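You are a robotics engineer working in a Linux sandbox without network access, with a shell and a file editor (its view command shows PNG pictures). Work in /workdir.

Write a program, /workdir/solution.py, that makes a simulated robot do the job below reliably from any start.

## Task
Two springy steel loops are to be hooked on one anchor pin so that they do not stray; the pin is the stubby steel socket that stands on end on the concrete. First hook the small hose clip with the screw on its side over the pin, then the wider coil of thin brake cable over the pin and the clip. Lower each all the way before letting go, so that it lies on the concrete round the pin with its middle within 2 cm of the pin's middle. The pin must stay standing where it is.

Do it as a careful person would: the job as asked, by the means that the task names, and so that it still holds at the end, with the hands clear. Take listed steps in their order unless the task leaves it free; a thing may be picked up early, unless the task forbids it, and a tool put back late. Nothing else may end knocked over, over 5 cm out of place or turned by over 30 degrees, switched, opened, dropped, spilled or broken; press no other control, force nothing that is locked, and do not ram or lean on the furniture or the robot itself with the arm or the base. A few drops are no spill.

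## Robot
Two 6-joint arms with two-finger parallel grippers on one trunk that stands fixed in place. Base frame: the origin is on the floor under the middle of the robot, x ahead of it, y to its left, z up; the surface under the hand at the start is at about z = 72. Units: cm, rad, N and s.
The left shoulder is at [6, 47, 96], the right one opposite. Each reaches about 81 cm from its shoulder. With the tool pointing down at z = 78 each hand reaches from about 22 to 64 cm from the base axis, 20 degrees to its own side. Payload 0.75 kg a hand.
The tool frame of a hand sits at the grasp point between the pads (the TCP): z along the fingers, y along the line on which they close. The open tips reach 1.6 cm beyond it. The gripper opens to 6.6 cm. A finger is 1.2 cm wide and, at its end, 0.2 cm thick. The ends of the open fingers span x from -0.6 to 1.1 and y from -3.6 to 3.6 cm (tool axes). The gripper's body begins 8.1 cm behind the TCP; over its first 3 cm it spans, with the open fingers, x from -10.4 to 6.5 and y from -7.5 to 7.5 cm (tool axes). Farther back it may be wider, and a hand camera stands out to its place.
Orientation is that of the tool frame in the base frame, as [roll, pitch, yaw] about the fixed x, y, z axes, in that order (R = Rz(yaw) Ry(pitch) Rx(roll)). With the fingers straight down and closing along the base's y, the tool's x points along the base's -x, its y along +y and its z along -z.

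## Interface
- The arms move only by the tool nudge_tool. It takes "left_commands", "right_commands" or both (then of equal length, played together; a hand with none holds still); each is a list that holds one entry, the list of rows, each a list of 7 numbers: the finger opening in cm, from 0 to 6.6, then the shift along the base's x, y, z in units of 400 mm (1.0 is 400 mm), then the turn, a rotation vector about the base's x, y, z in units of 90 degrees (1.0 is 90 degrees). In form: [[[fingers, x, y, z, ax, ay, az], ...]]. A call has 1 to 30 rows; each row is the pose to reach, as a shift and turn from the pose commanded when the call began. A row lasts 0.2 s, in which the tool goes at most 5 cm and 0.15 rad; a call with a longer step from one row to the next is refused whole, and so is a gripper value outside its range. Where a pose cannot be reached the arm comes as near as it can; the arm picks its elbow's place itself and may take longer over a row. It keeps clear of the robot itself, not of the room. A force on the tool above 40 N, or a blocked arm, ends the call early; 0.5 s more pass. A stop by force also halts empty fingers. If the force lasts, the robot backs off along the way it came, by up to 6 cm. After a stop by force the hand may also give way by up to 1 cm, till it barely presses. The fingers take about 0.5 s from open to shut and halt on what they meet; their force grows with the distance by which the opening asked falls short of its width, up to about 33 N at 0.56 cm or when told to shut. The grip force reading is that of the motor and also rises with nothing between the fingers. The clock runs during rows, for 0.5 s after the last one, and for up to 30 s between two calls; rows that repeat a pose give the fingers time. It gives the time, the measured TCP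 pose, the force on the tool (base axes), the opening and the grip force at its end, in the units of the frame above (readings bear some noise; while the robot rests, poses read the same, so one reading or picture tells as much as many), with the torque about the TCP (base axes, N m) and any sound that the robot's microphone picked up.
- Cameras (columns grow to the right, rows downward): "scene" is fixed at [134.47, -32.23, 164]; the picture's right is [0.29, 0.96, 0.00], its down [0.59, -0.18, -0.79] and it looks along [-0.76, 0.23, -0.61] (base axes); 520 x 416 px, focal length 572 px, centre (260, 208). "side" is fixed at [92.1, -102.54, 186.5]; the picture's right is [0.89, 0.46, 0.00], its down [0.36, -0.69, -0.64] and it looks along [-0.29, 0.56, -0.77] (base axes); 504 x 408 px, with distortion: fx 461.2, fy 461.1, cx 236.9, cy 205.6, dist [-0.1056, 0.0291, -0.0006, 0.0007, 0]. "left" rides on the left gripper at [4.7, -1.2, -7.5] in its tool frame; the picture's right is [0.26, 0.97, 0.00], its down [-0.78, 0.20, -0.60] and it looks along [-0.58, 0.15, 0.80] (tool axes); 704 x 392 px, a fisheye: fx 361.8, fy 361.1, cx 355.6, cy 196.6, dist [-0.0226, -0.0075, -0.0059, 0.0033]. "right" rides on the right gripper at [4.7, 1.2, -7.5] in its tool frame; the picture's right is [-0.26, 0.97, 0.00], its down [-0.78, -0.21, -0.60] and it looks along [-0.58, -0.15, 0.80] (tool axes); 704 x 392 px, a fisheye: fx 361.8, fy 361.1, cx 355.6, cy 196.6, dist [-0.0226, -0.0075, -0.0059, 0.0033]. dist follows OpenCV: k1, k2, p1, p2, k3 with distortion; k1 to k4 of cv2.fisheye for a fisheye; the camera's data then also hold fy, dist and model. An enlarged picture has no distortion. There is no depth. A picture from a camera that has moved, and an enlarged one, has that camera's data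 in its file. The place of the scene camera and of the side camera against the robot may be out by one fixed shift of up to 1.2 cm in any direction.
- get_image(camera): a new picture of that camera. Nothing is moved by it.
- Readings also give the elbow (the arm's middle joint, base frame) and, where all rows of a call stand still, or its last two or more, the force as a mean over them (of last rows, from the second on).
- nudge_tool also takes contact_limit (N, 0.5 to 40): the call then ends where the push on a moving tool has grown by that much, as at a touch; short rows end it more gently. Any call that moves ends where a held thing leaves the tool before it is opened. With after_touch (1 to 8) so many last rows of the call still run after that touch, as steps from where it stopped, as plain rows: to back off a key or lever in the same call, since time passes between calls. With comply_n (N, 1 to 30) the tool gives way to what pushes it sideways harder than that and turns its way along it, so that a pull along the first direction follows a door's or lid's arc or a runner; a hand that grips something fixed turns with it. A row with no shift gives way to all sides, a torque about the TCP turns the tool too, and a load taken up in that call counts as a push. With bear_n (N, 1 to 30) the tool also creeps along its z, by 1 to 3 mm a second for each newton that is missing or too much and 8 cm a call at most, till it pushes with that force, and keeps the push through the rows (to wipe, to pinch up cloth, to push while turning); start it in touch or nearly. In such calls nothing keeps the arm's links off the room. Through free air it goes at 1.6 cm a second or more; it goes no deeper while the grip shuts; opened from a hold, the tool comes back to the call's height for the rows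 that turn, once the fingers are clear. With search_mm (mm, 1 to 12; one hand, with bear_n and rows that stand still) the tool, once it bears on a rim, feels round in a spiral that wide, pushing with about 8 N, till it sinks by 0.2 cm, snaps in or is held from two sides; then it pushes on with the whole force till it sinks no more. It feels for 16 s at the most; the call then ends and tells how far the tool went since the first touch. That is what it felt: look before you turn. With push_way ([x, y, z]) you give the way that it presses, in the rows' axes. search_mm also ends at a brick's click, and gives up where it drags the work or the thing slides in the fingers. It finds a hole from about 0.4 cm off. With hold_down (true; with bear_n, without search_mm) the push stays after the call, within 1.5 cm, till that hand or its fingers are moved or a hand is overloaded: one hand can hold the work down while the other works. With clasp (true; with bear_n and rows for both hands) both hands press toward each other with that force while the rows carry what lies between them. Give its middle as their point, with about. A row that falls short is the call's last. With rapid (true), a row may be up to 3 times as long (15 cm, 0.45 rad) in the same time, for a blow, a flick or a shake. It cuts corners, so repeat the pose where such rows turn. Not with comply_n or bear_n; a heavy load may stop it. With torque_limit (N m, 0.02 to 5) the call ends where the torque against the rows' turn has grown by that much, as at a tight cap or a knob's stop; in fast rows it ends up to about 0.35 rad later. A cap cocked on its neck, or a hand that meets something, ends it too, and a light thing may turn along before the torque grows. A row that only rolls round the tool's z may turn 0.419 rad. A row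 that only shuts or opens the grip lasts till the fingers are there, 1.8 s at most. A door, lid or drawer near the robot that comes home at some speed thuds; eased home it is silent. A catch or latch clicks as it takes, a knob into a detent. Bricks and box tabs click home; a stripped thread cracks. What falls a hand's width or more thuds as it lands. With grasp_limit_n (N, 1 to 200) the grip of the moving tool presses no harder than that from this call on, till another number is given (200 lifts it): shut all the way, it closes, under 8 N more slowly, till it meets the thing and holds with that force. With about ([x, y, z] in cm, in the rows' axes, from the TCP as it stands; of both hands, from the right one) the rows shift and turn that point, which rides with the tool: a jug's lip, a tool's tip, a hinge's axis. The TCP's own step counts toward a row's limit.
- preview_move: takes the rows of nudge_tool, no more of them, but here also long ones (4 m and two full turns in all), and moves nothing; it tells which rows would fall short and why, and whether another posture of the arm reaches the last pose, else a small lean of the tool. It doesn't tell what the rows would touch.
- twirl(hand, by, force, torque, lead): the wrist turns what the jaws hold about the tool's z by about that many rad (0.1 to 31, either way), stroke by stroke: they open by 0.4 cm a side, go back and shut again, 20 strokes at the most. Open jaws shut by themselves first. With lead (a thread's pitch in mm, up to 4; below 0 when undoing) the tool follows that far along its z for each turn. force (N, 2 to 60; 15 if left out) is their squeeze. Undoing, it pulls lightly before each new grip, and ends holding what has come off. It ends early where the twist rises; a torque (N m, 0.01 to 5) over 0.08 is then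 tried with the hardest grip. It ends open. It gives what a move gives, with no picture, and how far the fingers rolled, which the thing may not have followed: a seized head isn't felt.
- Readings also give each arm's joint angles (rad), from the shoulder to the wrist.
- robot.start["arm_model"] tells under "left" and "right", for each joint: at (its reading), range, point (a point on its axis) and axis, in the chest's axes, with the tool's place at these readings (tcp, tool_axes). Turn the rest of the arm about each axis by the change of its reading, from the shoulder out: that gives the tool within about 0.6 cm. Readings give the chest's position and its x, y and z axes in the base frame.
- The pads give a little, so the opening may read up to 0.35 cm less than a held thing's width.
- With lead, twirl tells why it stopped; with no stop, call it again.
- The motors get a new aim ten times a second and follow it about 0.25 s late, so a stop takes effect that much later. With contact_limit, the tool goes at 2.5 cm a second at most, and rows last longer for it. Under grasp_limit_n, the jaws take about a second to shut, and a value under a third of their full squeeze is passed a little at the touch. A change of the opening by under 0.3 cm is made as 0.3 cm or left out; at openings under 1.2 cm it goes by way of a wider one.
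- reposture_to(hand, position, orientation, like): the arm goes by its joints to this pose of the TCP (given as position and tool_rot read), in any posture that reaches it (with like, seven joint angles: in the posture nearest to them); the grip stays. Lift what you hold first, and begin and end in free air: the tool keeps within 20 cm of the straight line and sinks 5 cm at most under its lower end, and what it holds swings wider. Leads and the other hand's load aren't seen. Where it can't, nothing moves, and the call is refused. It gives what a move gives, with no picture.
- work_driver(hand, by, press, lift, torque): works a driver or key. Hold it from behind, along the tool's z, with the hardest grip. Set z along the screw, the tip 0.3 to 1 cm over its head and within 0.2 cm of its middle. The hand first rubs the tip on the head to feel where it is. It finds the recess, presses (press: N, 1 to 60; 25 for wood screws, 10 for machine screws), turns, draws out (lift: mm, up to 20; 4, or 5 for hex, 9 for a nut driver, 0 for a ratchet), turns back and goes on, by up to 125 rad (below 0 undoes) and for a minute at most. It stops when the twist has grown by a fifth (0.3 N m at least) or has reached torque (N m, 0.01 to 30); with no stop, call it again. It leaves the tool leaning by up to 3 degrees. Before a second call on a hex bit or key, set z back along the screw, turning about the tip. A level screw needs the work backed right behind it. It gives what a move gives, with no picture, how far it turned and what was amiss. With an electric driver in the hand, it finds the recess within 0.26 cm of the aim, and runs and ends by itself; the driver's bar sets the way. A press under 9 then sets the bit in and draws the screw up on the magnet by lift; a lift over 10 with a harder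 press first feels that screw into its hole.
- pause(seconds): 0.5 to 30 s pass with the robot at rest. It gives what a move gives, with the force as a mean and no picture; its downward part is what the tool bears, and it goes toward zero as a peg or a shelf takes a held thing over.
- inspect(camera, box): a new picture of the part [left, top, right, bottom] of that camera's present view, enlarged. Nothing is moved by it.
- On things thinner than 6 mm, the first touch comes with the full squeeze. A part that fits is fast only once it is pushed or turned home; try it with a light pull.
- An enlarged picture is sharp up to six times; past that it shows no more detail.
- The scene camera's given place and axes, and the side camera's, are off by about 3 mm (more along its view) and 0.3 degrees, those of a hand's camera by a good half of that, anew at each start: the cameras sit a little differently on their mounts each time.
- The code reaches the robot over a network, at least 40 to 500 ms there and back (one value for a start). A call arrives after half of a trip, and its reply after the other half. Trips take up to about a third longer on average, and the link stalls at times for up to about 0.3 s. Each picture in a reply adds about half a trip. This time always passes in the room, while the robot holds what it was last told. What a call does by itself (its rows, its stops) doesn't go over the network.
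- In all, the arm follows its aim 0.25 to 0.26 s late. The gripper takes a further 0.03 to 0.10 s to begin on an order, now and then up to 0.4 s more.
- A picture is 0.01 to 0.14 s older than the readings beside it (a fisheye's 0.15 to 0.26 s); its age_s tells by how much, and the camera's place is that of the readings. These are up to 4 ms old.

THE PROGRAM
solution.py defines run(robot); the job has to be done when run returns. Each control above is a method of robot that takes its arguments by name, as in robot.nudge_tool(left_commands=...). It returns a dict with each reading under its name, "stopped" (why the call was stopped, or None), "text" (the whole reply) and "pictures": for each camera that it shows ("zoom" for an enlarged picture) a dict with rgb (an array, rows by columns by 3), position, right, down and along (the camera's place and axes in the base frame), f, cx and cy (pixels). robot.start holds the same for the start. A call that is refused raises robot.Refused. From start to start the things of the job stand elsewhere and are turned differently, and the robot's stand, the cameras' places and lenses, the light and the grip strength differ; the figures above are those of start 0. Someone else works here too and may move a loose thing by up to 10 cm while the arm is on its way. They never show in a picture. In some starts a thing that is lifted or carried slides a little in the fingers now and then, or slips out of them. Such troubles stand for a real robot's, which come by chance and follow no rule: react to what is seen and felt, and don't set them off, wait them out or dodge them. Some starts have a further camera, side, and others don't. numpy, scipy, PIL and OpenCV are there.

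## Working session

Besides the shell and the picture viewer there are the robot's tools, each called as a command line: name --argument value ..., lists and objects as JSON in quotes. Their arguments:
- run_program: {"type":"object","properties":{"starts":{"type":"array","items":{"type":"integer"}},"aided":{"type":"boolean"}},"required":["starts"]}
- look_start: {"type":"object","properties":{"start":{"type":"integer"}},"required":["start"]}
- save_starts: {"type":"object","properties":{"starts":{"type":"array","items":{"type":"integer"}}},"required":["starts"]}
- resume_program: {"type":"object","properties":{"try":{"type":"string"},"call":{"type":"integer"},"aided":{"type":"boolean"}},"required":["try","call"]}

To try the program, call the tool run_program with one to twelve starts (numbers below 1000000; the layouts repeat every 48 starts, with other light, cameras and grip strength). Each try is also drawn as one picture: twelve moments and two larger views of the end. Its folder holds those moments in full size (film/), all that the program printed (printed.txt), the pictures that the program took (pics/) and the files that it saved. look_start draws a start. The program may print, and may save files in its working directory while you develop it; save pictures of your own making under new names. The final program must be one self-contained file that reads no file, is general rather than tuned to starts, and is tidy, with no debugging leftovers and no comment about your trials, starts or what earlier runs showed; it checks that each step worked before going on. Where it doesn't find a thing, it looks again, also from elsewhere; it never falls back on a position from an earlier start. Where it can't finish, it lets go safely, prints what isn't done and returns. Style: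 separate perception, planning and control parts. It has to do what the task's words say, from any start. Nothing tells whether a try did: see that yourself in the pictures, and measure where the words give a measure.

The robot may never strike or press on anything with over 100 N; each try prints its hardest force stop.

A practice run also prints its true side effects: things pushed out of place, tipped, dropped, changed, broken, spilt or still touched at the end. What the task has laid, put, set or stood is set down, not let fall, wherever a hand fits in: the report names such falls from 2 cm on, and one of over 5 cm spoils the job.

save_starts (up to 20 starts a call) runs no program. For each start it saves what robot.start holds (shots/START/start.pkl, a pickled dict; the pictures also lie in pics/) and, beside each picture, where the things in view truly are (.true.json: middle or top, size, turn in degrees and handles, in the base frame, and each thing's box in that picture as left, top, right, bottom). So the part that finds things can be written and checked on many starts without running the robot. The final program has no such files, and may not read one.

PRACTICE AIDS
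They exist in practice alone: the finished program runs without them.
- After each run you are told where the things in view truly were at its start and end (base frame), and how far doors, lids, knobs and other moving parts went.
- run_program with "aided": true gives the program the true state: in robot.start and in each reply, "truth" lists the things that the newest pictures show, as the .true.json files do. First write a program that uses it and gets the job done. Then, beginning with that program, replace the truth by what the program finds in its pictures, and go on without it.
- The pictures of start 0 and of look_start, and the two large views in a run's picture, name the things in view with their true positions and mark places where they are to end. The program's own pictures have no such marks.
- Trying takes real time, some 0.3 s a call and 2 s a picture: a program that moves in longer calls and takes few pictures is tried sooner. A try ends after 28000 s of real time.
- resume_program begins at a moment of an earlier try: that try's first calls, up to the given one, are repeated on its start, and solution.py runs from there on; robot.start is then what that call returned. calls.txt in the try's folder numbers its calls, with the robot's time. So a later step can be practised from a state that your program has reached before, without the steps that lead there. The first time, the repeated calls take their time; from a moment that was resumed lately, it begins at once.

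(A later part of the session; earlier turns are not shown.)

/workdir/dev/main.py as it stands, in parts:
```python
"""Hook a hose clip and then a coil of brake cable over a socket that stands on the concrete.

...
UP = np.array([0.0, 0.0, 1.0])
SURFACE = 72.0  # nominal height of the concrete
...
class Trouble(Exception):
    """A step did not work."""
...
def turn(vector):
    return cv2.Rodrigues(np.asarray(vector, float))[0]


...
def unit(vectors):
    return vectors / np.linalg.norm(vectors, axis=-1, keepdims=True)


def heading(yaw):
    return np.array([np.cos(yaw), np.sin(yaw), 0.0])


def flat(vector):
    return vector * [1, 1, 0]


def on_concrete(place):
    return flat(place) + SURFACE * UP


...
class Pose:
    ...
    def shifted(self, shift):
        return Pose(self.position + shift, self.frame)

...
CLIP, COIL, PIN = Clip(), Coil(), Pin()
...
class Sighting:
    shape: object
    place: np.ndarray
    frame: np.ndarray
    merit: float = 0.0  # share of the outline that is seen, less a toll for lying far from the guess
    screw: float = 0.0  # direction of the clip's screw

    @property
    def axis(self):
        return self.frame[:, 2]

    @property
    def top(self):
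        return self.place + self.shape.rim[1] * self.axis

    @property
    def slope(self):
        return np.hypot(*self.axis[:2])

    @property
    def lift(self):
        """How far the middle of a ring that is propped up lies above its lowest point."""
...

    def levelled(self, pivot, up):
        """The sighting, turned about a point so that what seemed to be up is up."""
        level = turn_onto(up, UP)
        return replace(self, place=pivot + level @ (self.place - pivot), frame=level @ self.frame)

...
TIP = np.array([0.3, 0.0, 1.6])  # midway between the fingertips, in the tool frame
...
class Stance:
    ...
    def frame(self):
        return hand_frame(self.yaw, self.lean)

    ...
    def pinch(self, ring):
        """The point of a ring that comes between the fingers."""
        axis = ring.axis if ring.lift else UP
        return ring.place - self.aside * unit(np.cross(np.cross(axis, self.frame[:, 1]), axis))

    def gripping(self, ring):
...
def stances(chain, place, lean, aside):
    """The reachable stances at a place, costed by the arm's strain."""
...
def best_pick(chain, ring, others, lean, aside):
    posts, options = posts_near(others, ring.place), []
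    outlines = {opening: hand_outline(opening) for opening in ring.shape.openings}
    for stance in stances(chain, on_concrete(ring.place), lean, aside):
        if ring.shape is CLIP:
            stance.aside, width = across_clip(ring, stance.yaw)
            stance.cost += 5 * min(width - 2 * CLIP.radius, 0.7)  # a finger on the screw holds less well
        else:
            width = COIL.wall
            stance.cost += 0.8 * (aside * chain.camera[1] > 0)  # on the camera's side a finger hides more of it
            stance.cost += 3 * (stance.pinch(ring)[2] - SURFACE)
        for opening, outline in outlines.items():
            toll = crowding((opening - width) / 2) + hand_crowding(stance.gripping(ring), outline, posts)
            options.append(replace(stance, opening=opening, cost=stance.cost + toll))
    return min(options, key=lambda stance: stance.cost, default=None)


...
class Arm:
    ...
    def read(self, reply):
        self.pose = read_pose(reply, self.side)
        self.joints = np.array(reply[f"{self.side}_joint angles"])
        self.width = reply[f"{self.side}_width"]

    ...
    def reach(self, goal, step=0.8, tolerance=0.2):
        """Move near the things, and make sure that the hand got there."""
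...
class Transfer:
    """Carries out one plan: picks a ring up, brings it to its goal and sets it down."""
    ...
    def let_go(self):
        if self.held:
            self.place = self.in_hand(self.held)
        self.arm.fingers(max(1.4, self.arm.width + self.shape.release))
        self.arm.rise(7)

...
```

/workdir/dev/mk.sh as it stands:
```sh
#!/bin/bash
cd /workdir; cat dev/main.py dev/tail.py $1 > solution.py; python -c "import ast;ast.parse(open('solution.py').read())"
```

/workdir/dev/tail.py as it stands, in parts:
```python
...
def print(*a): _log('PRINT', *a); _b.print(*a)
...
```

View /workdir/dev/m1.png

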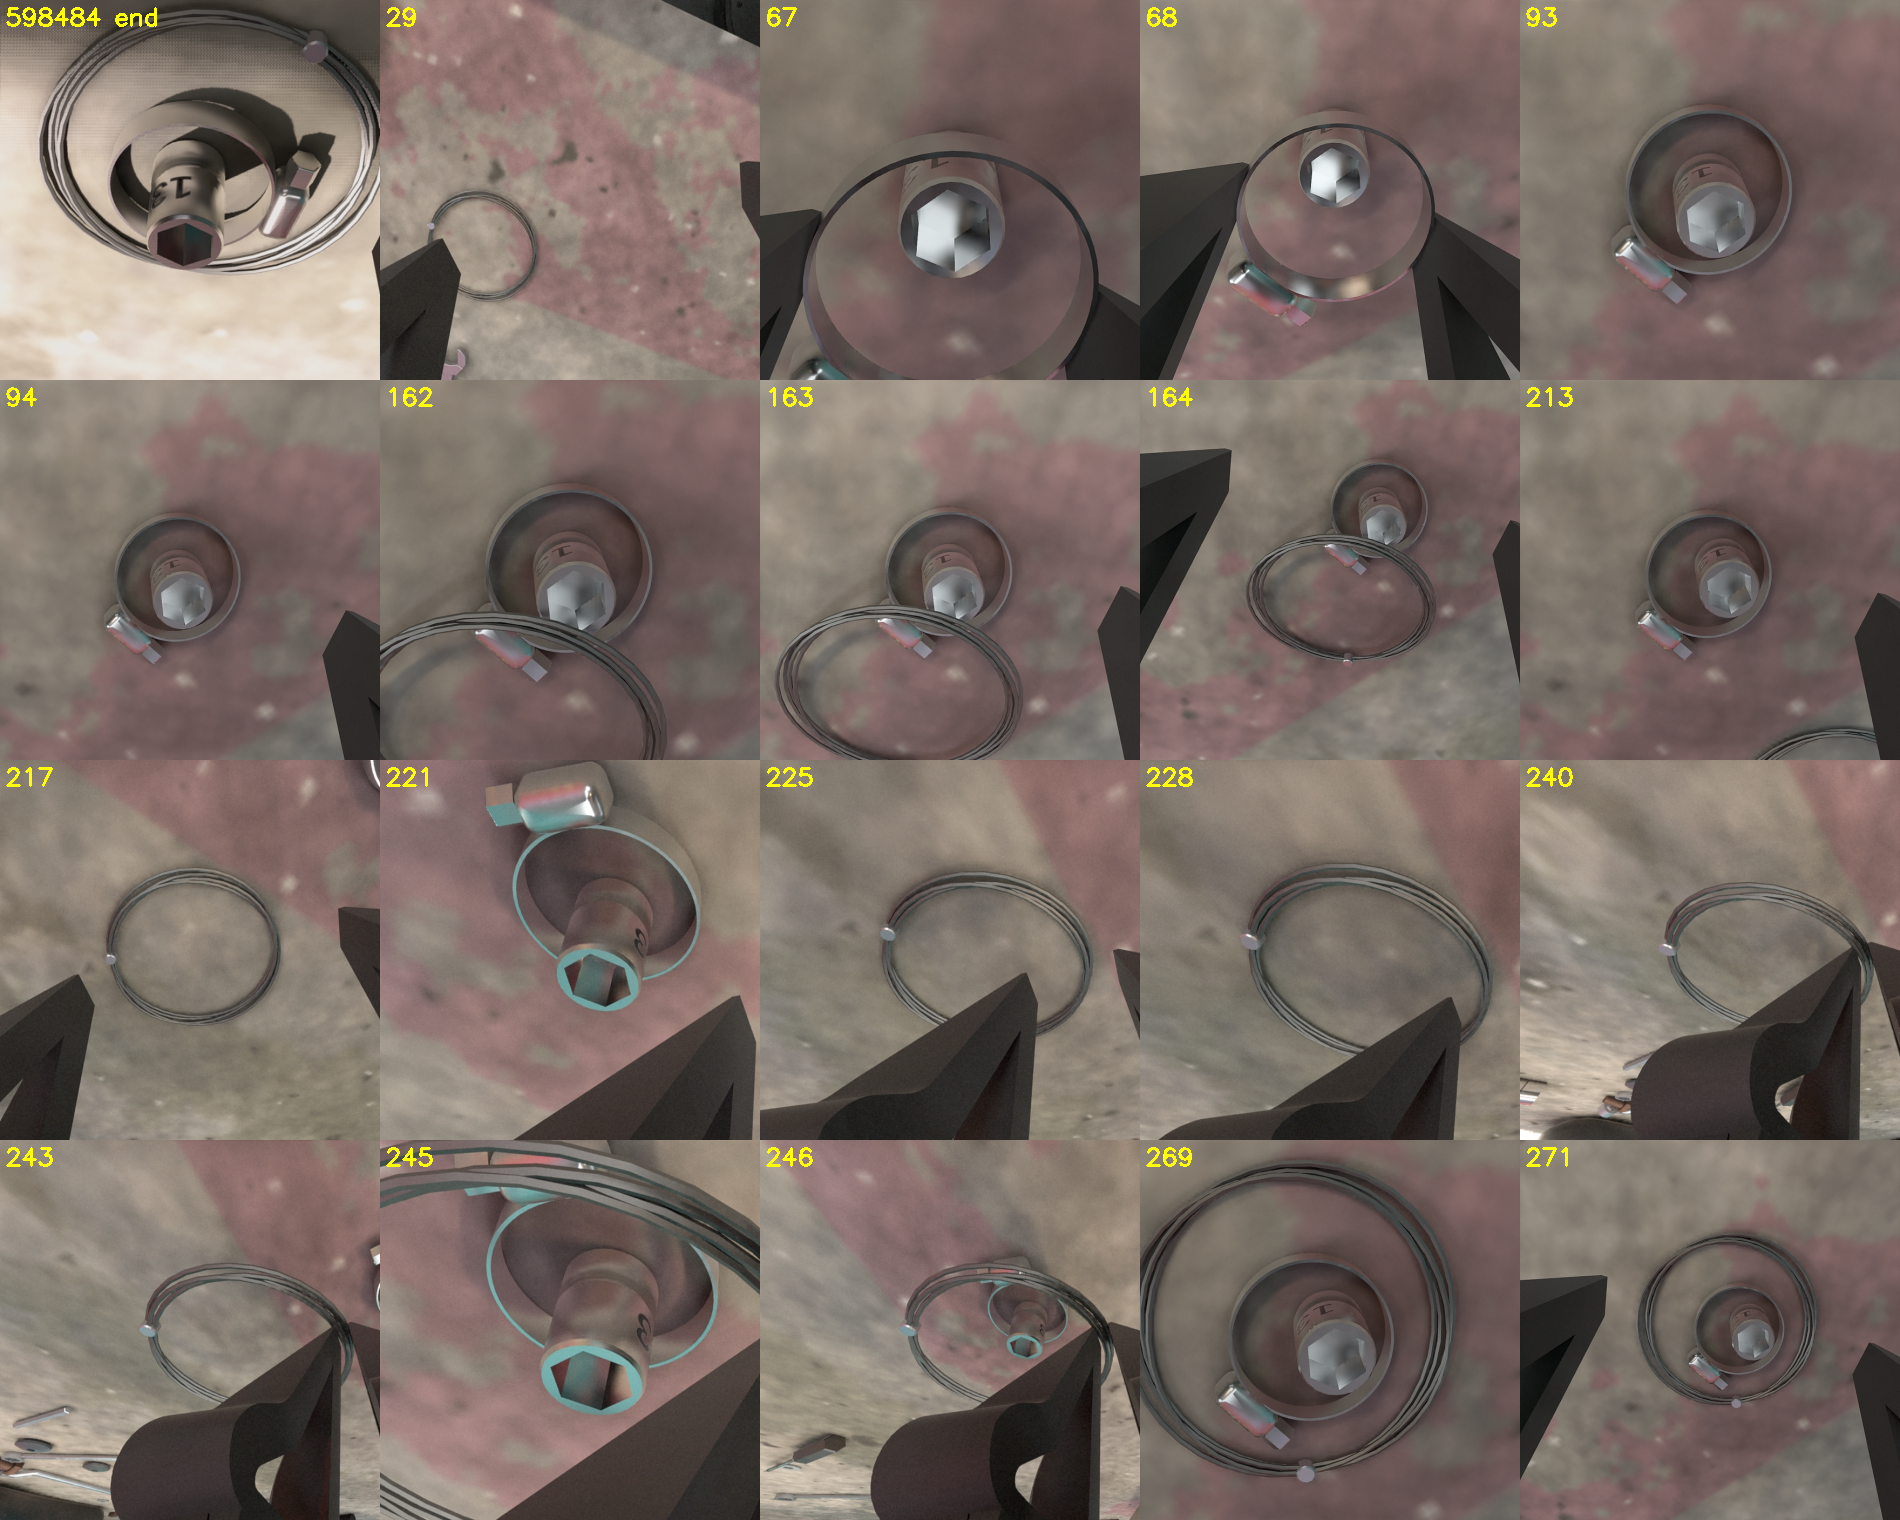

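```bash
cd /workdir; python - <<'E'
import cv2,numpy as np
def tile(p,l):
    im=cv2.imread(p); s=500/max(im.shape[:2]); im=cv2.resize(im,None,fx=s,fy=s,interpolation=cv2.INTER_AREA)
    o=np.zeros((500,500,3),np.uint8); o[:im.shape[0],:im.shape[1]]=(255*(im/255.)**0.8).astype(np.uint8); cv2.putText(o,l,(5,25),0,0.8,(0,255,255),2); return o
T=[tile('runs/018_start583820/pics/%03d_zoom.png'%n,str(n)) for n in (151,164,169,172,184,188)]
cv2.imwrite('dev/m1.png',np.vstack([np.hstack(T[i:i+3]) for i in range(0,6,3)]))
E
sed -n 128,156p runs/018_start583820/calls.txt | tr '\n' ';'
```

```text
128 254.0 s reposture_to;129 254.9 s reposture_to;130 258.7 s nudge_tool;131 258.8 s inspect;132 260.4 s inspect;133 262.3 s inspect;134 287.8 s nudge_tool;135 291.3 s nudge_tool;136 293.1 s nudge_tool;137 293.2 s inspect;138 297.4 s nudge_tool;139 298.5 s nudge_tool;140 298.7 s inspect;141 302.4 s nudge_tool;142 304.1 s nudge_tool;143 305.4 s nudge_tool;144 306.4 s nudge_tool;145 307.6 s nudge_tool;146 308.8 s nudge_tool;147 310.1 s nudge_tool;148 311.0 s nudge_tool;149 312.7 s nudge_tool;150 314.6 s nudge_tool;151 314.8 s inspect;152 318.7 s nudge_tool;153 320.8 s nudge_tool;154 321.0 s inspect;155 324.1 s nudge_tool;156 325.4 s nudge_tool;
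```

View /workdir/dev/m1.png

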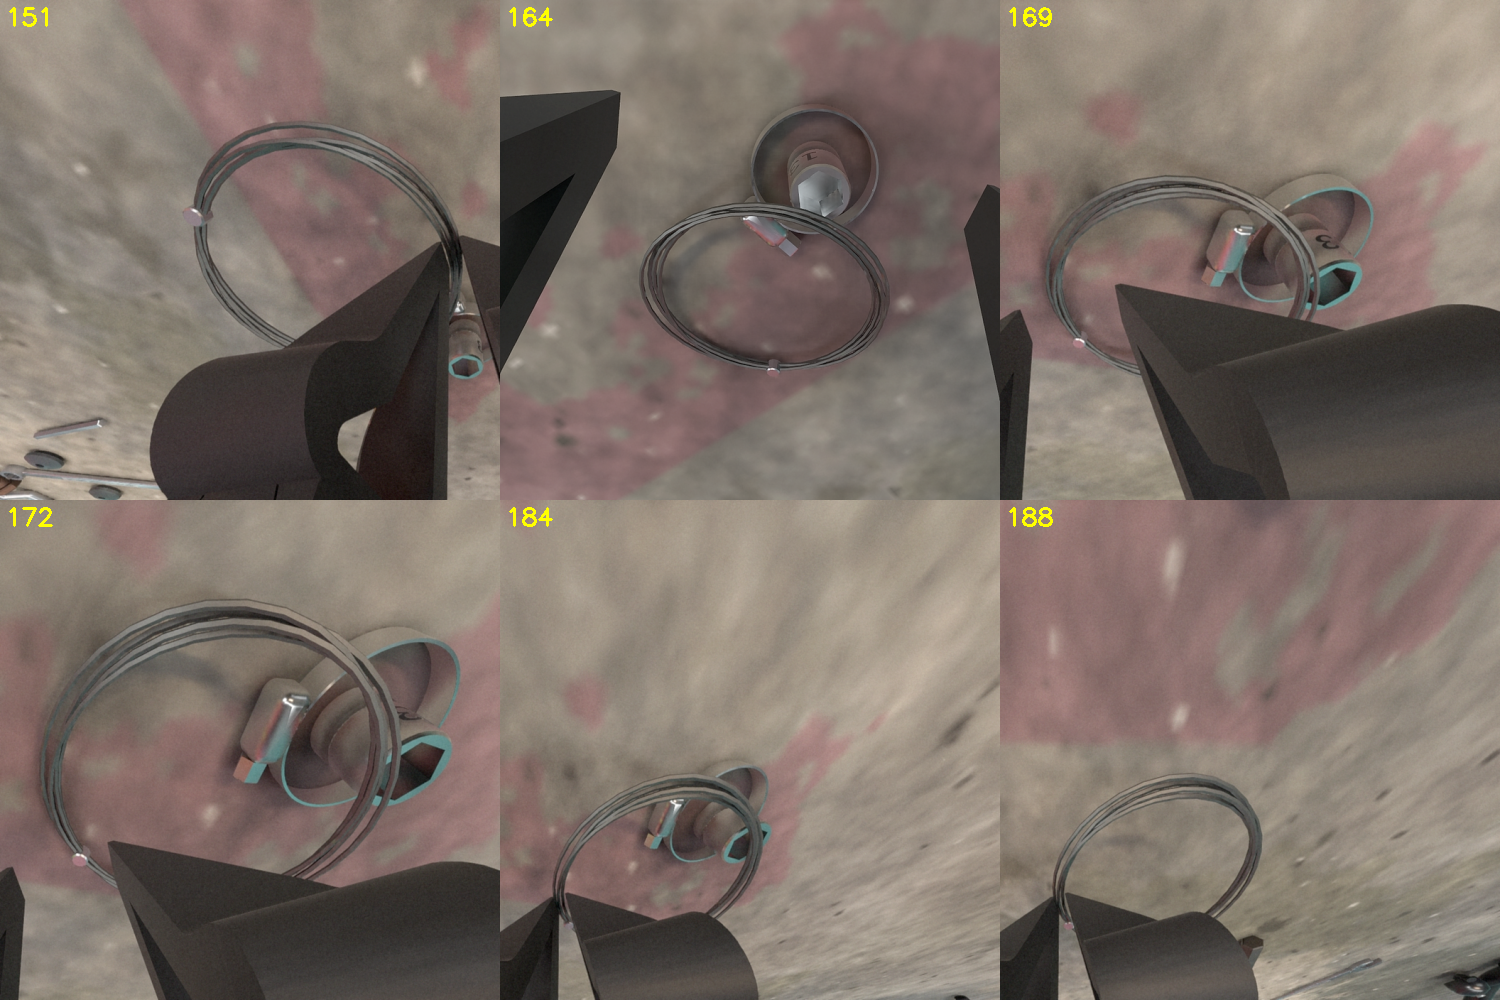

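```bash
cd /workdir; cat > solution.py <<'E'
def show(tag, r):
    print(tag, 'tcp', r.get('right_position'), 'rot', r.get('right_tool_rot'), 'w', r.get('right_width'), 'F', r.get('right_wrist_force'))
    for t in r.get('truth') or []:
        if t['name'] in ('socket', 'coiled brake cable', 'hose clip') and 'centre' in t:
            print('   ', t['name'], t['centre'], 'tilt', t.get('tilt'))
def run(robot):
    show('start', robot.start)
    show('img', robot.get_image(camera='right'))
    w = robot.start['right_width']
    for o in (w - 0.4, w - 0.8, 1.2, 0):
        if o > w: continue
        r = robot.nudge_tool(right_commands=[[[max(o, 0), 0, 0, 0, 0, 0, 0]] * 4], grasp_limit_n=200)
        show('close %.1f' % o, r); show('img', robot.get_image(camera='right'))
    for k in range(3):
        r = robot.nudge_tool(right_commands=[[[0, 0, 0, 0.035, 0, 0, 0]] * 3])
        show('lift', r); show('img', robot.get_image(camera='right'))
E
```

```text
(no output)
```

resume_program --try "018_start583820" --call 148 --aided true

```text
start 583820: the program ran to its end; ended at 323 s after 15 calls; force stops 0; side effects: cable coil is still touched; picture: runs/019_start583820/film.png
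truly, at the start (base frame, cm): hose clip middle [30.4, 9.3, 72.6], turned 11.0 degrees; concrete work stage top [60.0, 12.0, 72.0], turned -90.0 degrees; coiled brake cable middle [41.4, -29.7, 72.2], turned -93.0 degrees; socket middle [36.8, 2.2, 73.4], turned -90.0 degrees; 13 mm spanner middle [59.1, -29.0, 72.3], turned -177.0 degrees; red pliers middle [62.3, -24.2, 72.6], turned 2.0 degrees; pliers handle middle [61.8, -22.0, 72.6], turned to 0.0 degrees (shut 0.0, open 28.0); screwdriver middle [65.8, 21.0, 72.8], turned -152.0 degrees; open tin middle [28.0, -49.0, 75.7], turned -90.0 degrees; black pliers middle [62.5, -17.5, 72.5], turned 10.0 degrees; pliers handle middle [62.7, -16.4, 72.5], turned to 0.0 degrees (shut 0.0, open 28.0); steel pin middle [67.9, 5.1, 72.3], turned -177.0 degrees; grease jar middle [67.6, -49.5, 77.3], turned -90.0 degrees; freewheel middle [74.8, -25.9, 73.9], turned -80.0 degrees; 10 mm spanner middle [73.0, 12.8, 72.3], turned 152.0 degrees; claw hammer middle [74.0, -37.0, 73.2], turned -35.0 degrees
truly, at the end (base frame, cm): hose clip middle [36.8, 1.7, 72.6], turned 10.0 degrees; concrete work stage top [60.0, 12.0, 72.0], turned -90.0 degrees; coiled brake cable middle [39.4, -1.2, 75.7], turned -44.0 degrees; socket middle [36.5, 2.5, 73.4], turned -89.0 degrees; pliers handle middle [62.7, -16.4, 72.5], turned to 0.0 degrees (shut 0.0, open 28.0); black pliers middle [62.5, -17.5, 72.5], turned 10.0 degrees; pliers handle middle [61.8, -22.0, 72.6], turned to 0.0 degrees (shut 0.0, open 28.0); steel pin middle [67.9, 5.1, 72.3], turned -177.0 degrees; red pliers middle [62.3, -24.2, 72.6], turned 2.0 degrees; 13 mm spanner middle [59.1, -29.0, 72.3], turned -177.0 degrees; screwdriver middle [65.8, 21.0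, 72.8], turned -152.0 degrees; socket wrench middle [75.3, -2.2, 73.0], turned -168.0 degrees; crank dust cap middle [74.2, 8.4, 72.4], turned -90.0 degrees; 10 mm spanner middle [73.0, 12.8, 72.3], turned 152.0 degrees; steel pipe middle [79.7, -8.4, 73.2], turned -157.0 degrees; crank dust cap middle [75.0, 15.0, 72.4], turned -90.0 degrees
truly, parts that move: pliers handle turns from 0 (shut) to 28 (open) degrees: 0 at the start, 0 to 0 on the way, 0 at the end; pliers handle turns from 0 (shut) to 28 (open) degrees: 0 at the start, 0 to 0 on the way, 0 at the end; pedal platform turns from 0 (shut) to 360 (open) degrees: 0 at the start, 0 to 0 on the way, 0 at the end; pliers handle turns from 0 (shut) to 28 (open) degrees: 0 at the start, 0 to 0 on the way, 0 at the end
1.7, 72.6] tilt 0
    coiled brake cable [39.2, -1.8, 73.7] tilt 20
    socket [36.8, 2.2, 73.4] tilt 0
img tcp None rot None w None F None
    hose clip [36.8, 1.7, 72.6] tilt 0
    coiled brake cable [39.2, -1.8, 73.7] tilt 20
    socket [36.8, 2.2, 73.4] tilt 0
close 1.6 tcp [41.59, -4.97, 73.67] rot [-3.142, 0.255, -2.616] w 1.59 F [5.4, 6.8, -2.3]
    hose clip [36.8, 1.7, 72.6] tilt 0
    coiled brake cable [39.2, -1.8, 73.7] tilt 20
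    socket [36.8, 2.2, 73.4] tilt 0
img tcp None rot None w None F None
    hose clip [36.8, 1.7, 72.6] tilt 0
    coiled brake cable [39.2, -1.8, 73.7] tilt 20
    socket [36.8, 2.2, 73.4] tilt 0
close 1.2 tcp [41.59, -4.96, 73.68] rot [-3.142, 0.255, -2.616] w 1.19 F [0.2, -0.1, -2.1]
    hose clip [36.8, 1.7, 72.6] tilt 0
    coiled brake cable [39.0, -1.6, 73.7] tilt 20
    socket [36.8, 2.2, 73.4] tilt 0
img tcp None rot None w None F None
    hose clip [36.8, 1.7, 72.6] tilt 0
    coiled brake cable [39.0, -1.6, 73.7] tilt 20
    socket [36.8, 2.2, 73.4] tilt 0
close 0.0 tcp [41.61, -4.97, 73.73] rot [3.142, 0.255, -2.618] w 0.64 F [5.9, 5.6, -0.2]
    hose clip [36.8, 1.7, 72.6] tilt 0
    coiled brake cable [39.6, -1.2, 73.8] tilt 21
    socket [36.7, 2.1, 73.4] tilt 4
img tcp None rot None w None F None
    hose clip [36.8, 1.7, 72.6] tilt 0
    coiled brake cable [39.6, -1.2, 73.8] tilt 21
    socket [36.7, 2.1, 73.4] tilt 4
lift tcp [41.49, -5.17, 74.14] rot [-3.137, 0.244, -2.62] w 0.61 F [5.0, 5.9, -8.2]
    hose clip [36.8, 1.7, 72.6] tilt 0
    coiled brake cable [39.5, -1.3, 73.9] tilt 17
    socket [36.7, 2.3, 73.4] tilt 0
img tcp None rot None w None F None
    hose clip [36.8, 1.7, 72.6] tilt 0
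    coiled brake cable [39.5, -1.3, 73.9] tilt 17
    socket [36.7, 2.3, 73.4] tilt 0
lift tcp [41.52, -5.11, 75.55] rot [-3.137, 0.244, -2.62] w 0.55 F [8.6, 9.7, -8.0]
    hose clip [36.8, 1.7, 72.6] tilt 0
    coiled brake cable [39.4, -1.1, 74.6] tilt 6
    socket [36.5, 2.5, 73.4] tilt 0
img tcp None rot None w None F None
    hose clip [36.8, 1.7, 72.6] tilt 0
    coiled brake cable [39.4, -1.1, 74.6] tilt 6
    socket [36.5, 2.5, 73.4] tilt 0
lift tcp [41.49, -5.14, 76.78] rot [-3.134, 0.243, -2.618] w 0.58 F [6.7, 8.6, -8.9]
    hose clip [36.8, 1.7, 72.6] tilt 0
    coiled brake cable [39.4, -1.2, 75.7] tilt 5
    socket [36.5, 2.5, 73.4] tilt 0
img tcp None rot None w None F None
    hose clip [36.8, 1.7, 72.6] tilt 0
    coiled brake cable [39.4, -1.2, 75.7] tilt 5
    socket [36.5, 2.5, 73.4] tilt 0
```

```bash
cd /workdir; cp dev/main.py solution.py; grep -H "PLAN" runs/*/notes.txt | grep -v "lift 0.0" | grep "lift" | cut -c1-210 | sed 's/coil of brake cable/coil/'; cat dev/drop.py
```

```text
runs/012_start41/notes.txt:204 PLAN coil left RELAY [36. -1. 72.] lean 0.0 yaws [-77. -90.] aside 3.98 open 2.4 lift 1.0 off [0. 0. 0.] cost 1.7 screw 0.0
runs/012_start44/notes.txt:114 PLAN hose clip right RELAY [45.  0. 72.] lean 14.0 yaws [100.  50.] aside -0.0 open 6.6 lift 1.5 off [0. 0. 0.] cost 2.2 screw 302.0
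runs/012_start44/notes.txt:183 PLAN hose clip left RELAY [46.  0. 72.] lean 14.0 yaws [-32. -50.] aside -0.0 open 6.6 lift 1.5 off [0. 0. 0.] cost 2.6 screw 302.0
runs/012_start44/notes.txt:255 PLAN hose clip right RELAY [45.  0. 72.] lean 14.0 yaws [25. 50.] aside -0.0 open 6.6 lift 1.0 off [0. 0. 0.] cost 2.0 screw 212.0
runs/013_start20/notes.txt:107 PLAN coil left RELAY [36.  0. 72.] lean 28.0 yaws [-60.  -9.] aside 3.98 open 2.4 lift 1.4 off [0. 0. 0.] cost 4.9 screw 0.0
runs/013_start20/notes.txt:131 PLAN coil right RELAY [36.  0. 72.] lean 28.0 yaws [84.  9.] aside -3.98 open 2.4 lift 1.6 off [0. 0. 0.] cost 6.8 screw 0.0
runs/013_start26/notes.txt: 63 PLAN hose clip left RELAY [36.  0. 72.] lean 35.0 yaws [-32.   7.] aside -0.0 open 6.6 lift 0.7 off [0. 0. 0.] cost 4.5 screw 118.0
runs/013_start26/notes.txt: 84 PLAN hose clip left RELAY [36.  0. 72.] lean 32.0 yaws [-88.   7.] aside -0.0 open 6.6 lift 0.7 off [0. 0. 0.] cost 5.4 screw 116.0
runs/013_start26/notes.txt: 92 PLAN hose clip left RELAY [36.  0. 72.] lean 21.0 yaws [64. -1.] aside -0.47 open 6.6 lift 0.7 off [0. 0. 0.] cost 6.8 screw 116.0

# ======== development: drop each ring once near the pin ========
_lu = Transfer.line_up; _D = {}
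def _drop(s):
    rest = _lu(s); n = _D.get(s.shape.name, 0); _D[s.shape.name] = n + 1
    if n >= DROPS: return rest
    rng = np.random.default_rng(int(abs(rest.position[0] * 1000)) + n)
    r = rng.uniform(1.3, 3.0) if s.shape is CLIP else rng.uniform(0.8, 4.8)
    off = r * heading(rng.uniform(0, 6.28)); _log('PRINT dropping at', off)
    s.arm.reach(rest.shifted(off + 4 * UP), 0.8, 0.5); s.let_go()
    s.arm.opening = 1.0
    raise Trouble('test drop')
Transfer.line_up = _drop
DROPS = 2
```

```bash
cd /workdir; cp dev/main.py dev/main_v4.py; python - <<'E'
p='dev/main.py'; s=open(p).read()
def rep(a,b):
    global s
    assert s.count(a)==1,a
    s=s.replace(a,b)
rep('''    def levelled(self, pivot, up):
''','''    @property
    def normal(self):
        """The axis of a ring that is propped up; the slope seen in any other is an error of the readings."""
        return self.axis if self.lift else UP

    def levelled(self, pivot, up):
''')
rep('''        axis = ring.axis if ring.lift else UP
        return ring.place - self.aside * unit(np.cross(np.cross(axis, self.frame[:, 1]), axis))
''','''        return ring.place - self.aside * unit(np.cross(np.cross(ring.normal, self.frame[:, 1]), ring.normal))
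''')
rep('''    for stance in stances(chain, on_concrete(ring.place), lean, aside):
        if ring.shape is CLIP:
''','''    for stance in stances(chain, on_concrete(ring.place), lean, aside):
        stance.cost += 25 * abs(stance.frame[:, 1] @ ring.normal)  # the pads would twist the ring against its prop
        if ring.shape is CLIP:
''')
rep('''            stance.cost += 3 * (stance.pinch(ring)[2] - SURFACE)
''','''            stance.cost += stance.pinch(ring)[2] - SURFACE
''')
open(p,'w').write(s)
E
cat > dev/drop2.py <<'E'

# ======== development: drop each ring onto the pin's top ========
_lu = Transfer.line_up; _D = {}
def _drop(s):
    rest = _lu(s); n = _D.get(s.shape.name, 0); _D[s.shape.name] = n + 1
    if n >= (NCLIP if s.shape is CLIP else NCOIL): return rest
    rng = np.random.default_rng(int(abs(rest.position[0] * 1000)) + n)
    if s.shape is CLIP:
        off = rng.uniform(1.7, 2.4) * heading(rng.uniform(0, 6.28))
    else:
        away = unit(flat(rest.position + rest.frame @ TIP - s.pin.place))
        off = turn(UP * rng.uniform(-1.7, 1.7)) @ away * rng.uniform(3.7, 4.3) - s.plan.drop.offset
    _log('PRINT dropping at', off)
    s.arm.reach(rest.shifted(off + 3.8 * UP), 0.8, 0.5); s.arm.reach(rest.shifted(off + 3.1 * UP), 0.5, 0.5); s.let_go()
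    s.arm.opening = 1.0
    raise Trouble('test drop')
Transfer.line_up = _drop
NCLIP, NCOIL = 0, 3
_l0 = _log; _P = {}
def _log(*a):
    t = _T.get('socket')
    if t and (t['centre'], t['tilt']) != _P.get('p'):
        _P['p'] = (t['centre'], t['tilt']); _l0('PINAT', *_P['p'])
    if a and a[0] in ('PLAN', '  width', '  held'):
        a = a + tuple((k[:4], _T[k]['centre'], _T[k]['tilt']) for k in ('hose clip', 'coiled brake cable') if k in _T)
    _l0(*a)
E
dev/mk.sh dev/drop2.py
```

```text
(no output)
```

run_program --starts '[583820,23,34,30]' --aided true

```text
start 583820: the program ran to its end; ended at 768 s after 410 calls; force stops 0; side effects: none; picture: runs/020_start583820/film.png
truly, at the start (base frame, cm): hose clip middle [30.4, 9.3, 72.6], turned 11.0 degrees; concrete work stage top [60.0, 12.0, 72.0], turned -90.0 degrees; coiled brake cable middle [41.4, -29.7, 72.2], turned -93.0 degrees; socket middle [36.8, 2.2, 73.4], turned -90.0 degrees; 13 mm spanner middle [59.1, -29.0, 72.3], turned -177.0 degrees; red pliers middle [62.3, -24.2, 72.6], turned 2.0 degrees; pliers handle middle [61.8, -22.0, 72.6], turned to 0.0 degrees (shut 0.0, open 28.0); screwdriver middle [65.8, 21.0, 72.8], turned -152.0 degrees; open tin middle [28.0, -49.0, 75.7], turned -90.0 degrees; black pliers middle [62.5, -17.5, 72.5], turned 10.0 degrees; pliers handle middle [62.7, -16.4, 72.5], turned to 0.0 degrees (shut 0.0, open 28.0); steel pin middle [67.9, 5.1, 72.3], turned -177.0 degrees; grease jar middle [67.6, -49.5, 77.3], turned -90.0 degrees; freewheel middle [74.8, -25.9, 73.9], turned -80.0 degrees; 10 mm spanner middle [73.0, 12.8, 72.3], turned 152.0 degrees; claw hammer middle [74.0, -37.0, 73.2], turned -35.0 degrees
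truly, at the end (base frame, cm): hose clip middle [36.8, 1.8, 72.6], turned 13.0 degrees; concrete work stage top [60.0, 12.0, 72.0], turned -90.0 degrees; coiled brake cable middle [36.7, 1.7, 72.2], turned 69.0 degrees; open tin middle [28.0, -49.0, 75.7], turned -90.0 degrees; 13 mm spanner middle [59.1, -29.0, 72.3], turned -177.0 degrees; pedal middle [36.3, -64.1, 73.0], turned -10.0 degrees; socket middle [36.8, 2.3, 73.4], turned -92.0 degrees; red pliers middle [62.3, -24.2, 72.6], turned 2.0 degrees; pliers handle middle [61.8, -22.0, 72.6], turned to 0.0 degrees (shut 0.0, open 28.0); pedal platform middle [36.0, -65.4, 73.0], turned to 0.0 degrees (shut 0.0, open 360.0); screwdriver middle [65.8, 21.0, 72.8], turned -152.0 degrees; black pliers middle [62.5, -17.5, 72.5], turned 10.0 degrees; pliers handle middle [62.7, -16.4, 72.5], turned to 0.0 degrees (shut 0.0, open 28.0); grease jar middle [67.6, -49.5, 77.3], turned -90.0 degrees
truly, parts that move: pliers handle turns from 0 (shut) to 28 (open) degrees: 0 at the start, 0 to 0 on the way, 0 at the end; pliers handle turns from 0 (shut) to 28 (open) degrees: 0 at the start, 0 to 0 on the way, 0 at the end; pedal platform turns from 0 (shut) to 360 (open) degrees: 0 at the start, 0 to 0 on the way, 0 at the end; pliers handle turns from 0 (shut) to 28 (open) degrees: 0 at the start, 0 to 0 on the way, 0 at the end
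Trying the hose clip again: stopped in row 6 (left hand): the held thing left the tool; the commanded pose is now the measured one
Trying the coil of brake cable again: test drop
Trying the coil of brake cable again: test drop
Trying the coil of brake cable again: test drop
Trying the coil of brake cable again: the coil of brake cable is not where it was
Trying the coil of brake cable again: the coil of brake cable is not where it was
Both loops lie round the pin.

start 23: the program ran to its end; ended at 536 s after 303 calls; force stops 0; side effects: none; picture: runs/020_start23/film.png
truly, at the start (base frame, cm): hose clip middle [36.2, 14.4, 72.6], turned -66.0 degrees; concrete work stage top [60.0, 12.0, 72.0], turned -90.0 degrees; coiled brake cable middle [33.8, -23.1, 72.2], turned -47.0 degrees; socket middle [39.8, -4.8, 73.4], turned -90.0 degrees; 13 mm spanner middle [59.1, -29.0, 72.3], turned -177.0 degrees; pliers handle middle [61.8, -22.0, 72.6], turned to 0.0 degrees (shut 0.0, open 28.0); red pliers middle [62.3, -24.2, 72.6], turned 2.0 degrees; open tin middle [28.0, -49.0, 75.7], turned -90.0 degrees; screwdriver middle [65.8, 21.0, 72.8], turned -152.0 degrees; black pliers middle [62.5, -17.5, 72.5], turned 10.0 degrees; pliers handle middle [62.7, -16.4, 72.5], turned to 0.0 degrees (shut 0.0, open 28.0); steel pin middle [67.9, 5.1, 72.3], turned -177.0 degrees
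truly, at the end (base frame, cm): hose clip middle [39.7, -5.6, 72.6], turned 13.0 degrees; concrete work stage top [60.0, 12.0, 72.0], turned -90.0 degrees; coiled brake cable middle [39.9, -5.9, 72.2], turned 66.0 degrees; open tin middle [28.0, -49.0, 75.7], turned -90.0 degrees; 13 mm spanner middle [59.1, -29.0, 72.3], turned -177.0 degrees; socket middle [39.8, -4.8, 73.4], turned -90.0 degrees; pedal middle [36.3, -64.1, 73.0], turned -10.0 degrees; red pliers middle [62.3, -24.2, 72.6], turned 2.0 degrees; pliers handle middle [61.8, -22.0, 72.6], turned to 0.0 degrees (shut 0.0, open 28.0); pedal platform middle [36.0, -65.4, 73.0], turned to 0.0 degrees (shut 0.0, open 360.0); screwdriver middle [65.8, 21.0, 72.8], turned -152.0 degrees; black pliers middle [62.5, -17.5, 72.5], turned 10.0 degrees; pliers handle middle [62.7, -16.4, 72.5], turned to 0.0 degrees (shut 0.0, open 28.0); grease jar middle [67.6, -49.5, 77.3], turned -90.0 degrees
truly, parts that move: pliers handle turns from 0 (shut) to 28 (open) degrees: 0 at the start, 0 to 0 on the way, 0 at the end; pliers handle turns from 0 (shut) to 28 (open) degrees: 0 at the start, 0 to 0 on the way, 0 at the end; pedal platform turns from 0 (shut) to 360 (open) degrees: 0 at the start, 0 to 0 on the way, 0 at the end; pliers handle turns from 0 (shut) to 28 (open) degrees: 0 at the start, 0 to 0 on the way, 0 at the end
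Trying the coil of brake cable again: test drop
Trying the coil of brake cable again: test drop
Trying the coil of brake cable again: test drop
Both loops lie round the pin.

start 34: the program ran to its end; ended at 703 s after 353 calls; force stops 0; side effects: none; picture: runs/020_start34/film.png
truly, at the start (base frame, cm): hose clip middle [38.3, 10.9, 72.6], turned 53.0 degrees; concrete work stage top [65.0, 7.0, 72.0], turned -90.0 degrees; coiled brake cable middle [44.1, -27.3, 72.2], turned -165.0 degrees; open tin middle [33.0, -54.0, 75.7], turned -90.0 degrees; 13 mm spanner middle [64.1, -34.0, 72.3], turned -177.0 degrees; red pliers middle [67.3, -29.2, 72.6], turned 2.0 degrees; pliers handle middle [66.8, -27.0, 72.6], turned to 0.0 degrees (shut 0.0, open 28.0); socket middle [56.1, -8.0, 73.4], turned -90.0 degrees; black pliers middle [67.5, -22.5, 72.5], turned 10.0 degrees; pliers handle middle [67.7, -21.4, 72.5], turned to 0.0 degrees (shut 0.0, open 28.0); screwdriver middle [70.8, 16.1, 72.8], turned -152.0 degrees; pedal middle [41.3, -69.1, 73.0], turned -10.0 degrees; grease jar middle [72.6, -54.5, 77.3], turned -90.0 degrees; freewheel middle [79.8, -30.9, 73.9], turned -80.0 degrees
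truly, at the end (base frame, cm): hose clip middle [54.9, -8.4, 72.6], turned -22.0 degrees; concrete work stage top [65.0, 7.0, 72.0], turned -90.0 degrees; coiled brake cable middle [54.9, -8.5, 72.2], turned -31.0 degrees; open tin middle [33.0, -54.0, 75.7], turned -90.0 degrees; 13 mm spanner middle [64.1, -34.0, 72.3], turned -177.0 degrees; socket middle [55.9, -8.0, 73.4], turned -90.0 degrees; red pliers middle [67.3, -29.2, 72.6], turned 2.0 degrees; pliers handle middle [66.8, -27.0, 72.6], turned to 0.0 degrees (shut 0.0, open 28.0); pedal middle [41.3, -69.1, 73.0], turned -10.0 degrees; black pliers middle [67.5, -22.5, 72.5], turned 10.0 degrees; pliers handle middle [67.7, -21.4, 72.5], turned to 0.0 degrees (shut 0.0, open 28.0); pedal platform middle [41.0, -70.4, 73.0], turned to 0.0 degrees (shut 0.0, open 360.0)
truly, parts that move: pliers handle turns from 0 (shut) to 28 (open) degrees: 0 at the start, 0 to 0 on the way, 0 at the end; pliers handle turns from 0 (shut) to 28 (open) degrees: 0 at the start, 0 to 0 on the way, 0 at the end; pedal platform turns from 0 (shut) to 360 (open) degrees: 0 at the start, 0 to 0 on the way, 0 at the end
Trying the hose clip again: the hose clip is not where it was
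Trying the coil of brake cable again: stopped in row 6 (right hand): the held thing left the tool; the commanded pose is now the measured one
Trying the coil of brake cable again: test drop
Trying the coil of brake cable again: test drop
Trying the coil of brake cable again: test drop
Both loops lie round the pin.

start 30: the program ran to its end; ended at 623 s after 318 calls; force stops 0; side effects: none; picture: runs/020_start30/film.png
truly, at the start (base frame, cm): hose clip middle [48.8, 12.5, 72.6], turned 46.0 degrees; concrete work stage top [60.0, 17.0, 72.0], turned -90.0 degrees; coiled brake cable middle [44.7, -3.7, 72.2], turned 86.0 degrees; socket middle [33.9, 10.8, 73.4], turned -90.0 degrees; screwdriver middle [65.8, 26.1, 72.8], turned -152.0 degrees; 13 mm spanner middle [59.1, -24.0, 72.3], turned -177.0 degrees; pliers handle middle [61.8, -17.0, 72.6], turned to 0.0 degrees (shut 0.0, open 28.0); red pliers middle [62.3, -19.2, 72.6], turned 2.0 degrees; pliers handle middle [62.7, -11.4, 72.5], turned to 0.0 degrees (shut 0.0, open 28.0); black pliers middle [62.5, -12.5, 72.5], turned 10.0 degrees; 22 mm washer middle [71.2, 30.4, 72.1], turned -90.0 degrees; open tin middle [28.0, -44.0, 75.7], turned -90.0 degrees; steel pin middle [67.9, 10.1, 72.3], turned -177.0 degrees; 10 mm spanner middle [73.0, 17.8, 72.3], turned 152.0 degrees; crank dust cap middle [75.0, 20.0, 72.4], turned -90.0 degrees; freewheel middle [74.8, -20.9, 73.9], turned -80.0 degrees
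truly, at the end (base frame, cm): hose clip middle [33.3, 10.6, 72.6], turned -48.0 degrees; concrete work stage top [60.0, 17.0, 72.0], turned -90.0 degrees; coiled brake cable middle [33.6, 10.2, 72.2], turned 142.0 degrees; open tin middle [28.0, -44.0, 75.7], turned -90.0 degrees; socket middle [33.9, 10.8, 73.4], turned -90.0 degrees; pedal middle [36.3, -59.1, 73.0], turned -10.0 degrees; pedal platform middle [36.0, -60.4, 73.0], turned to 0.0 degrees (shut 0.0, open 360.0); 13 mm spanner middle [59.1, -24.0, 72.3], turned -177.0 degrees; screwdriver middle [65.8, 26.1, 72.8], turned -152.0 degrees; red pliers middle [62.3, -19.2, 72.6], turned 2.0 degrees; pliers handle middle [61.8, -17.0, 72.6], turned to 0.0 degrees (shut 0.0, open 28.0); grease jar middle [67.6, -44.5, 77.3], turned -90.0 degrees; black pliers middle [62.5, -12.5, 72.5], turned 10.0 degrees; pliers handle middle [62.7, -11.4, 72.5], turned to 0.0 degrees (shut 0.0, open 28.0)
truly, parts that move: pliers handle turns from 0 (shut) to 28 (open) degrees: 0 at the start, 0 to 0 on the way, 0 at the end; pliers handle turns from 0 (shut) to 28 (open) degrees: 0 at the start, 0 to 0 on the way, 0 at the end; pedal platform turns from 0 (shut) to 360 (open) degrees: 0 at the start, 0 to 0 on the way, 0 at the end; pliers handle turns from 0 (shut) to 28 (open) degrees: 0 at the start, 0 to 0 on the way, 0 at the end
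Trying the hose clip again: the hose clip is not where it was
Trying the coil of brake cable again: test drop
Trying the coil of brake cable again: the coil of brake cable is not where it was
Trying the coil of brake cable again: test drop
Trying the coil of brake cable again: test drop
Both loops lie round the pin.
```

```bash
cd /workdir; for d in runs/020_start*; do echo "== $d"; grep -E "PLAN|PRINT|PINAT|  held" $d/notes.txt | awk '/dropping/{f=1} f' | sed "s/coil of brake cable/coil/g; s/('hose', [^)]*)//; s/off \[[^]]*\]//; s/screw 0.0//; s/; the commanded.*//" | grep -v "test drop" | awk '/RELAY/{r=2} /PLAN/&&!/RELAY/{r=0} !/held/||r-->0' | cut -c1-170; done
```

```text
== runs/020_start23
104 PRINT dropping at [-3.07 -1.67  0.  ]
117 PLAN coil right pin [39.94 -4.59 72.  ] lean 0.0 yaws [108. 107.] aside -3.98 open 2.4 lift 0.0  cost 4.6   ('coil', [38.7, -5.8, 72.7], 7)
148 PRINT dropping at [-4.2  -0.17  0.  ]
161 PLAN coil right pin [39.94 -4.54 72.  ] lean 0.0 yaws [ 77. 107.] aside -3.98 open 2.4 lift 0.0  cost 4.5   ('coil', [37.0, -5.4, 73.7], 21)
186 PINAT [39.8, -4.9, 73.4] 0
195 PRINT dropping at [-1.6  -2.48  0.  ]
207 PLAN coil right RELAY [36.  6. 72.] lean 7.0 yaws [ 75. 108.] aside -3.98 open 2.4 lift 1.3  cost 4.2   ('coil', [37.7, -8.3, 73.7], 21)
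223 PINAT [39.8, -4.8, 73.4] 0
225   held [ 0.14 -3.82  0.35] [ -7. -13.]  ('coil', [37.6, -8.3, 76.6], 20)
228   held [ 0.29 -3.79  0.26] [  4. -18.]  ('coil', [36.2, 5.4, 78.0], 22)
250 PLAN coil left pin [39.98 -4.6  72.  ] lean 18.0 yaws [  4. -49.] aside 3.98 open 2.4 lift 0.0  cost 5.4   ('coil', [36.1, 6.0, 72.2], 0)
302 PRINT Both loops lie round the pin.
== runs/020_start30
116 PRINT dropping at [ 4.01 -0.69  0.  ]
128 PLAN coil left RELAY [36. -1. 72.] lean 4.0 yaws [-18. -82.] aside 3.98 open 2.4 lift 1.4  cost 4.2   ('coil', [36.3, 9.9, 73.7], 21)
168 PRINT Trying the coil again: the coil is not where it was
176 PLAN coil left pin [34.15 11.17 72.  ] lean 4.0 yaws [ -82. -148.] aside -3.98 open 2.4 lift 0.0  cost 5.4   ('coil', [35.7, 10.5, 72.9], 9)
207 PRINT dropping at [-0.14 -3.44  0.  ]
219 PLAN coil left pin [34.18 11.18 72.  ] lean 0.0 yaws [  35. -116.] aside 3.98 open 2.4 lift 0.0  cost 5.6   ('coil', [33.8, 9.0, 72.7], 7)
252 PRINT dropping at [-2.01  2.96  0.  ]
263 PLAN coil left pin [34.17 11.2  72.  ] lean 0.0 yaws [-116.   36.] aside 3.98 open 2.4 lift 0.0  cost 5.6   ('coil', [32.6, 12.4, 72.9], 9)
317 PRINT Both loops lie round the pin.
== runs/020_start34
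203 PRINT dropping at [-2.25  2.72  0.  ]
215 PLAN coil right pin [56.37 -8.94 72.  ] lean 18.0 yaws [55. 69.] aside -3.98 open 2.4 lift 0.0  cost 5.5   ('coil', [54.7, -6.5, 72.9], 9)
238 PINAT [55.9, -8.0, 73.4] 0
247 PRINT dropping at [-1.53 -2.77  0.  ]
258 PLAN coil right pin [56.14 -8.9  72.  ] lean 21.0 yaws [77. 69.] aside -3.98 open 2.4 lift 0.0  cost 9.1   ('coil', [54.6, -9.6, 72.7], 6)
288 PRINT dropping at [0.5  4.28 0.  ]
299 PLAN coil right pin [56.16 -8.93 72.  ] lean 21.0 yaws [31. 69.] aside -3.98 open 2.4 lift 0.0  cost 9.0   ('coil', [55.6, -6.0, 72.8], 8)
352 PRINT Both loops lie round the pin.
== runs/020_start583820
135 PRINT dropping at [-2.1 -2.5  0. ]
146 PLAN coil left pin [36.91  2.38 72.  ] lean 4.0 yaws [-65. -63.] aside 3.98 open 2.4 lift 0.0  cost 3.5   ('coil', [35.6, 0.3, 72.7], 7)
179 PRINT dropping at [ 2.09 -2.45  0.  ]
190 PLAN coil left pin [36.93  2.37 72.  ] lean 7.0 yaws [-79. -87.] aside -3.98 open 2.4 lift 0.0  cost 5.9   ('coil', [38.0, 0.4, 72.7], 7)
220 PRINT dropping at [ 3.69 -0.83  0.  ]
231 PLAN coil left RELAY [49.  0. 72.] lean 18.0 yaws [-13. -80.] aside 3.98 open 2.4 lift 1.4  cost 5.4   ('coil', [41.1, 0.8, 73.7], 20)
248 PINAT [36.7, 2.2, 73.4] 0
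257 PINAT [36.7, 2.2, 73.4] 1
258 PINAT [36.8, 2.1, 73.4] 3
259 PINAT [36.9, 2.2, 73.5] 6
260 PINAT [36.9, 2.3, 73.5] 8
261 PINAT [36.9, 2.2, 73.5] 9
262 PINAT [37.0, 2.2, 73.5] 10
263 PINAT [36.9, 2.1, 73.5] 8
264 PINAT [36.9, 2.2, 73.5] 5
266 PINAT [36.7, 2.1, 73.4] 0
270 PRINT Trying the coil again: the coil is not where it was
277 PLAN coil left RELAY [49.  0. 72.] lean 14.0 yaws [-21. -16.] aside -3.98 open 2.4 lift 1.3  cost 5.8   ('coil', [40.4, 1.1, 73.7], 21)
292 PINAT [36.8, 2.2, 73.4] 0
296 PINAT [36.8, 2.3, 73.4] 0
311 PRINT Trying the coil again: the coil is not where it was
318 PLAN coil right RELAY [48.  0. 72.] lean 14.0 yaws [-10.  16.] aside 3.98 open 2.4 lift 1.3  cost 7.3   ('coil', [40.5, 1.4, 73.7], 21)
336   held [ 0.68  3.91 -0.39] [23. -3.]  ('coil', [40.4, 1.4, 76.8], 21)
339   held [ 0.69  3.95 -0.35] [22.  8.]  ('coil', [48.0, 0.5, 77.6], 20)
360 PLAN coil left pin [36.91  2.48 72.  ] lean 10.0 yaws [-88. -55.] aside 3.98 open 2.4 lift 0.0  cost 5.0   ('coil', [47.8, 0.5, 72.2], 0)
409 PRINT Both loops lie round the pin.
```

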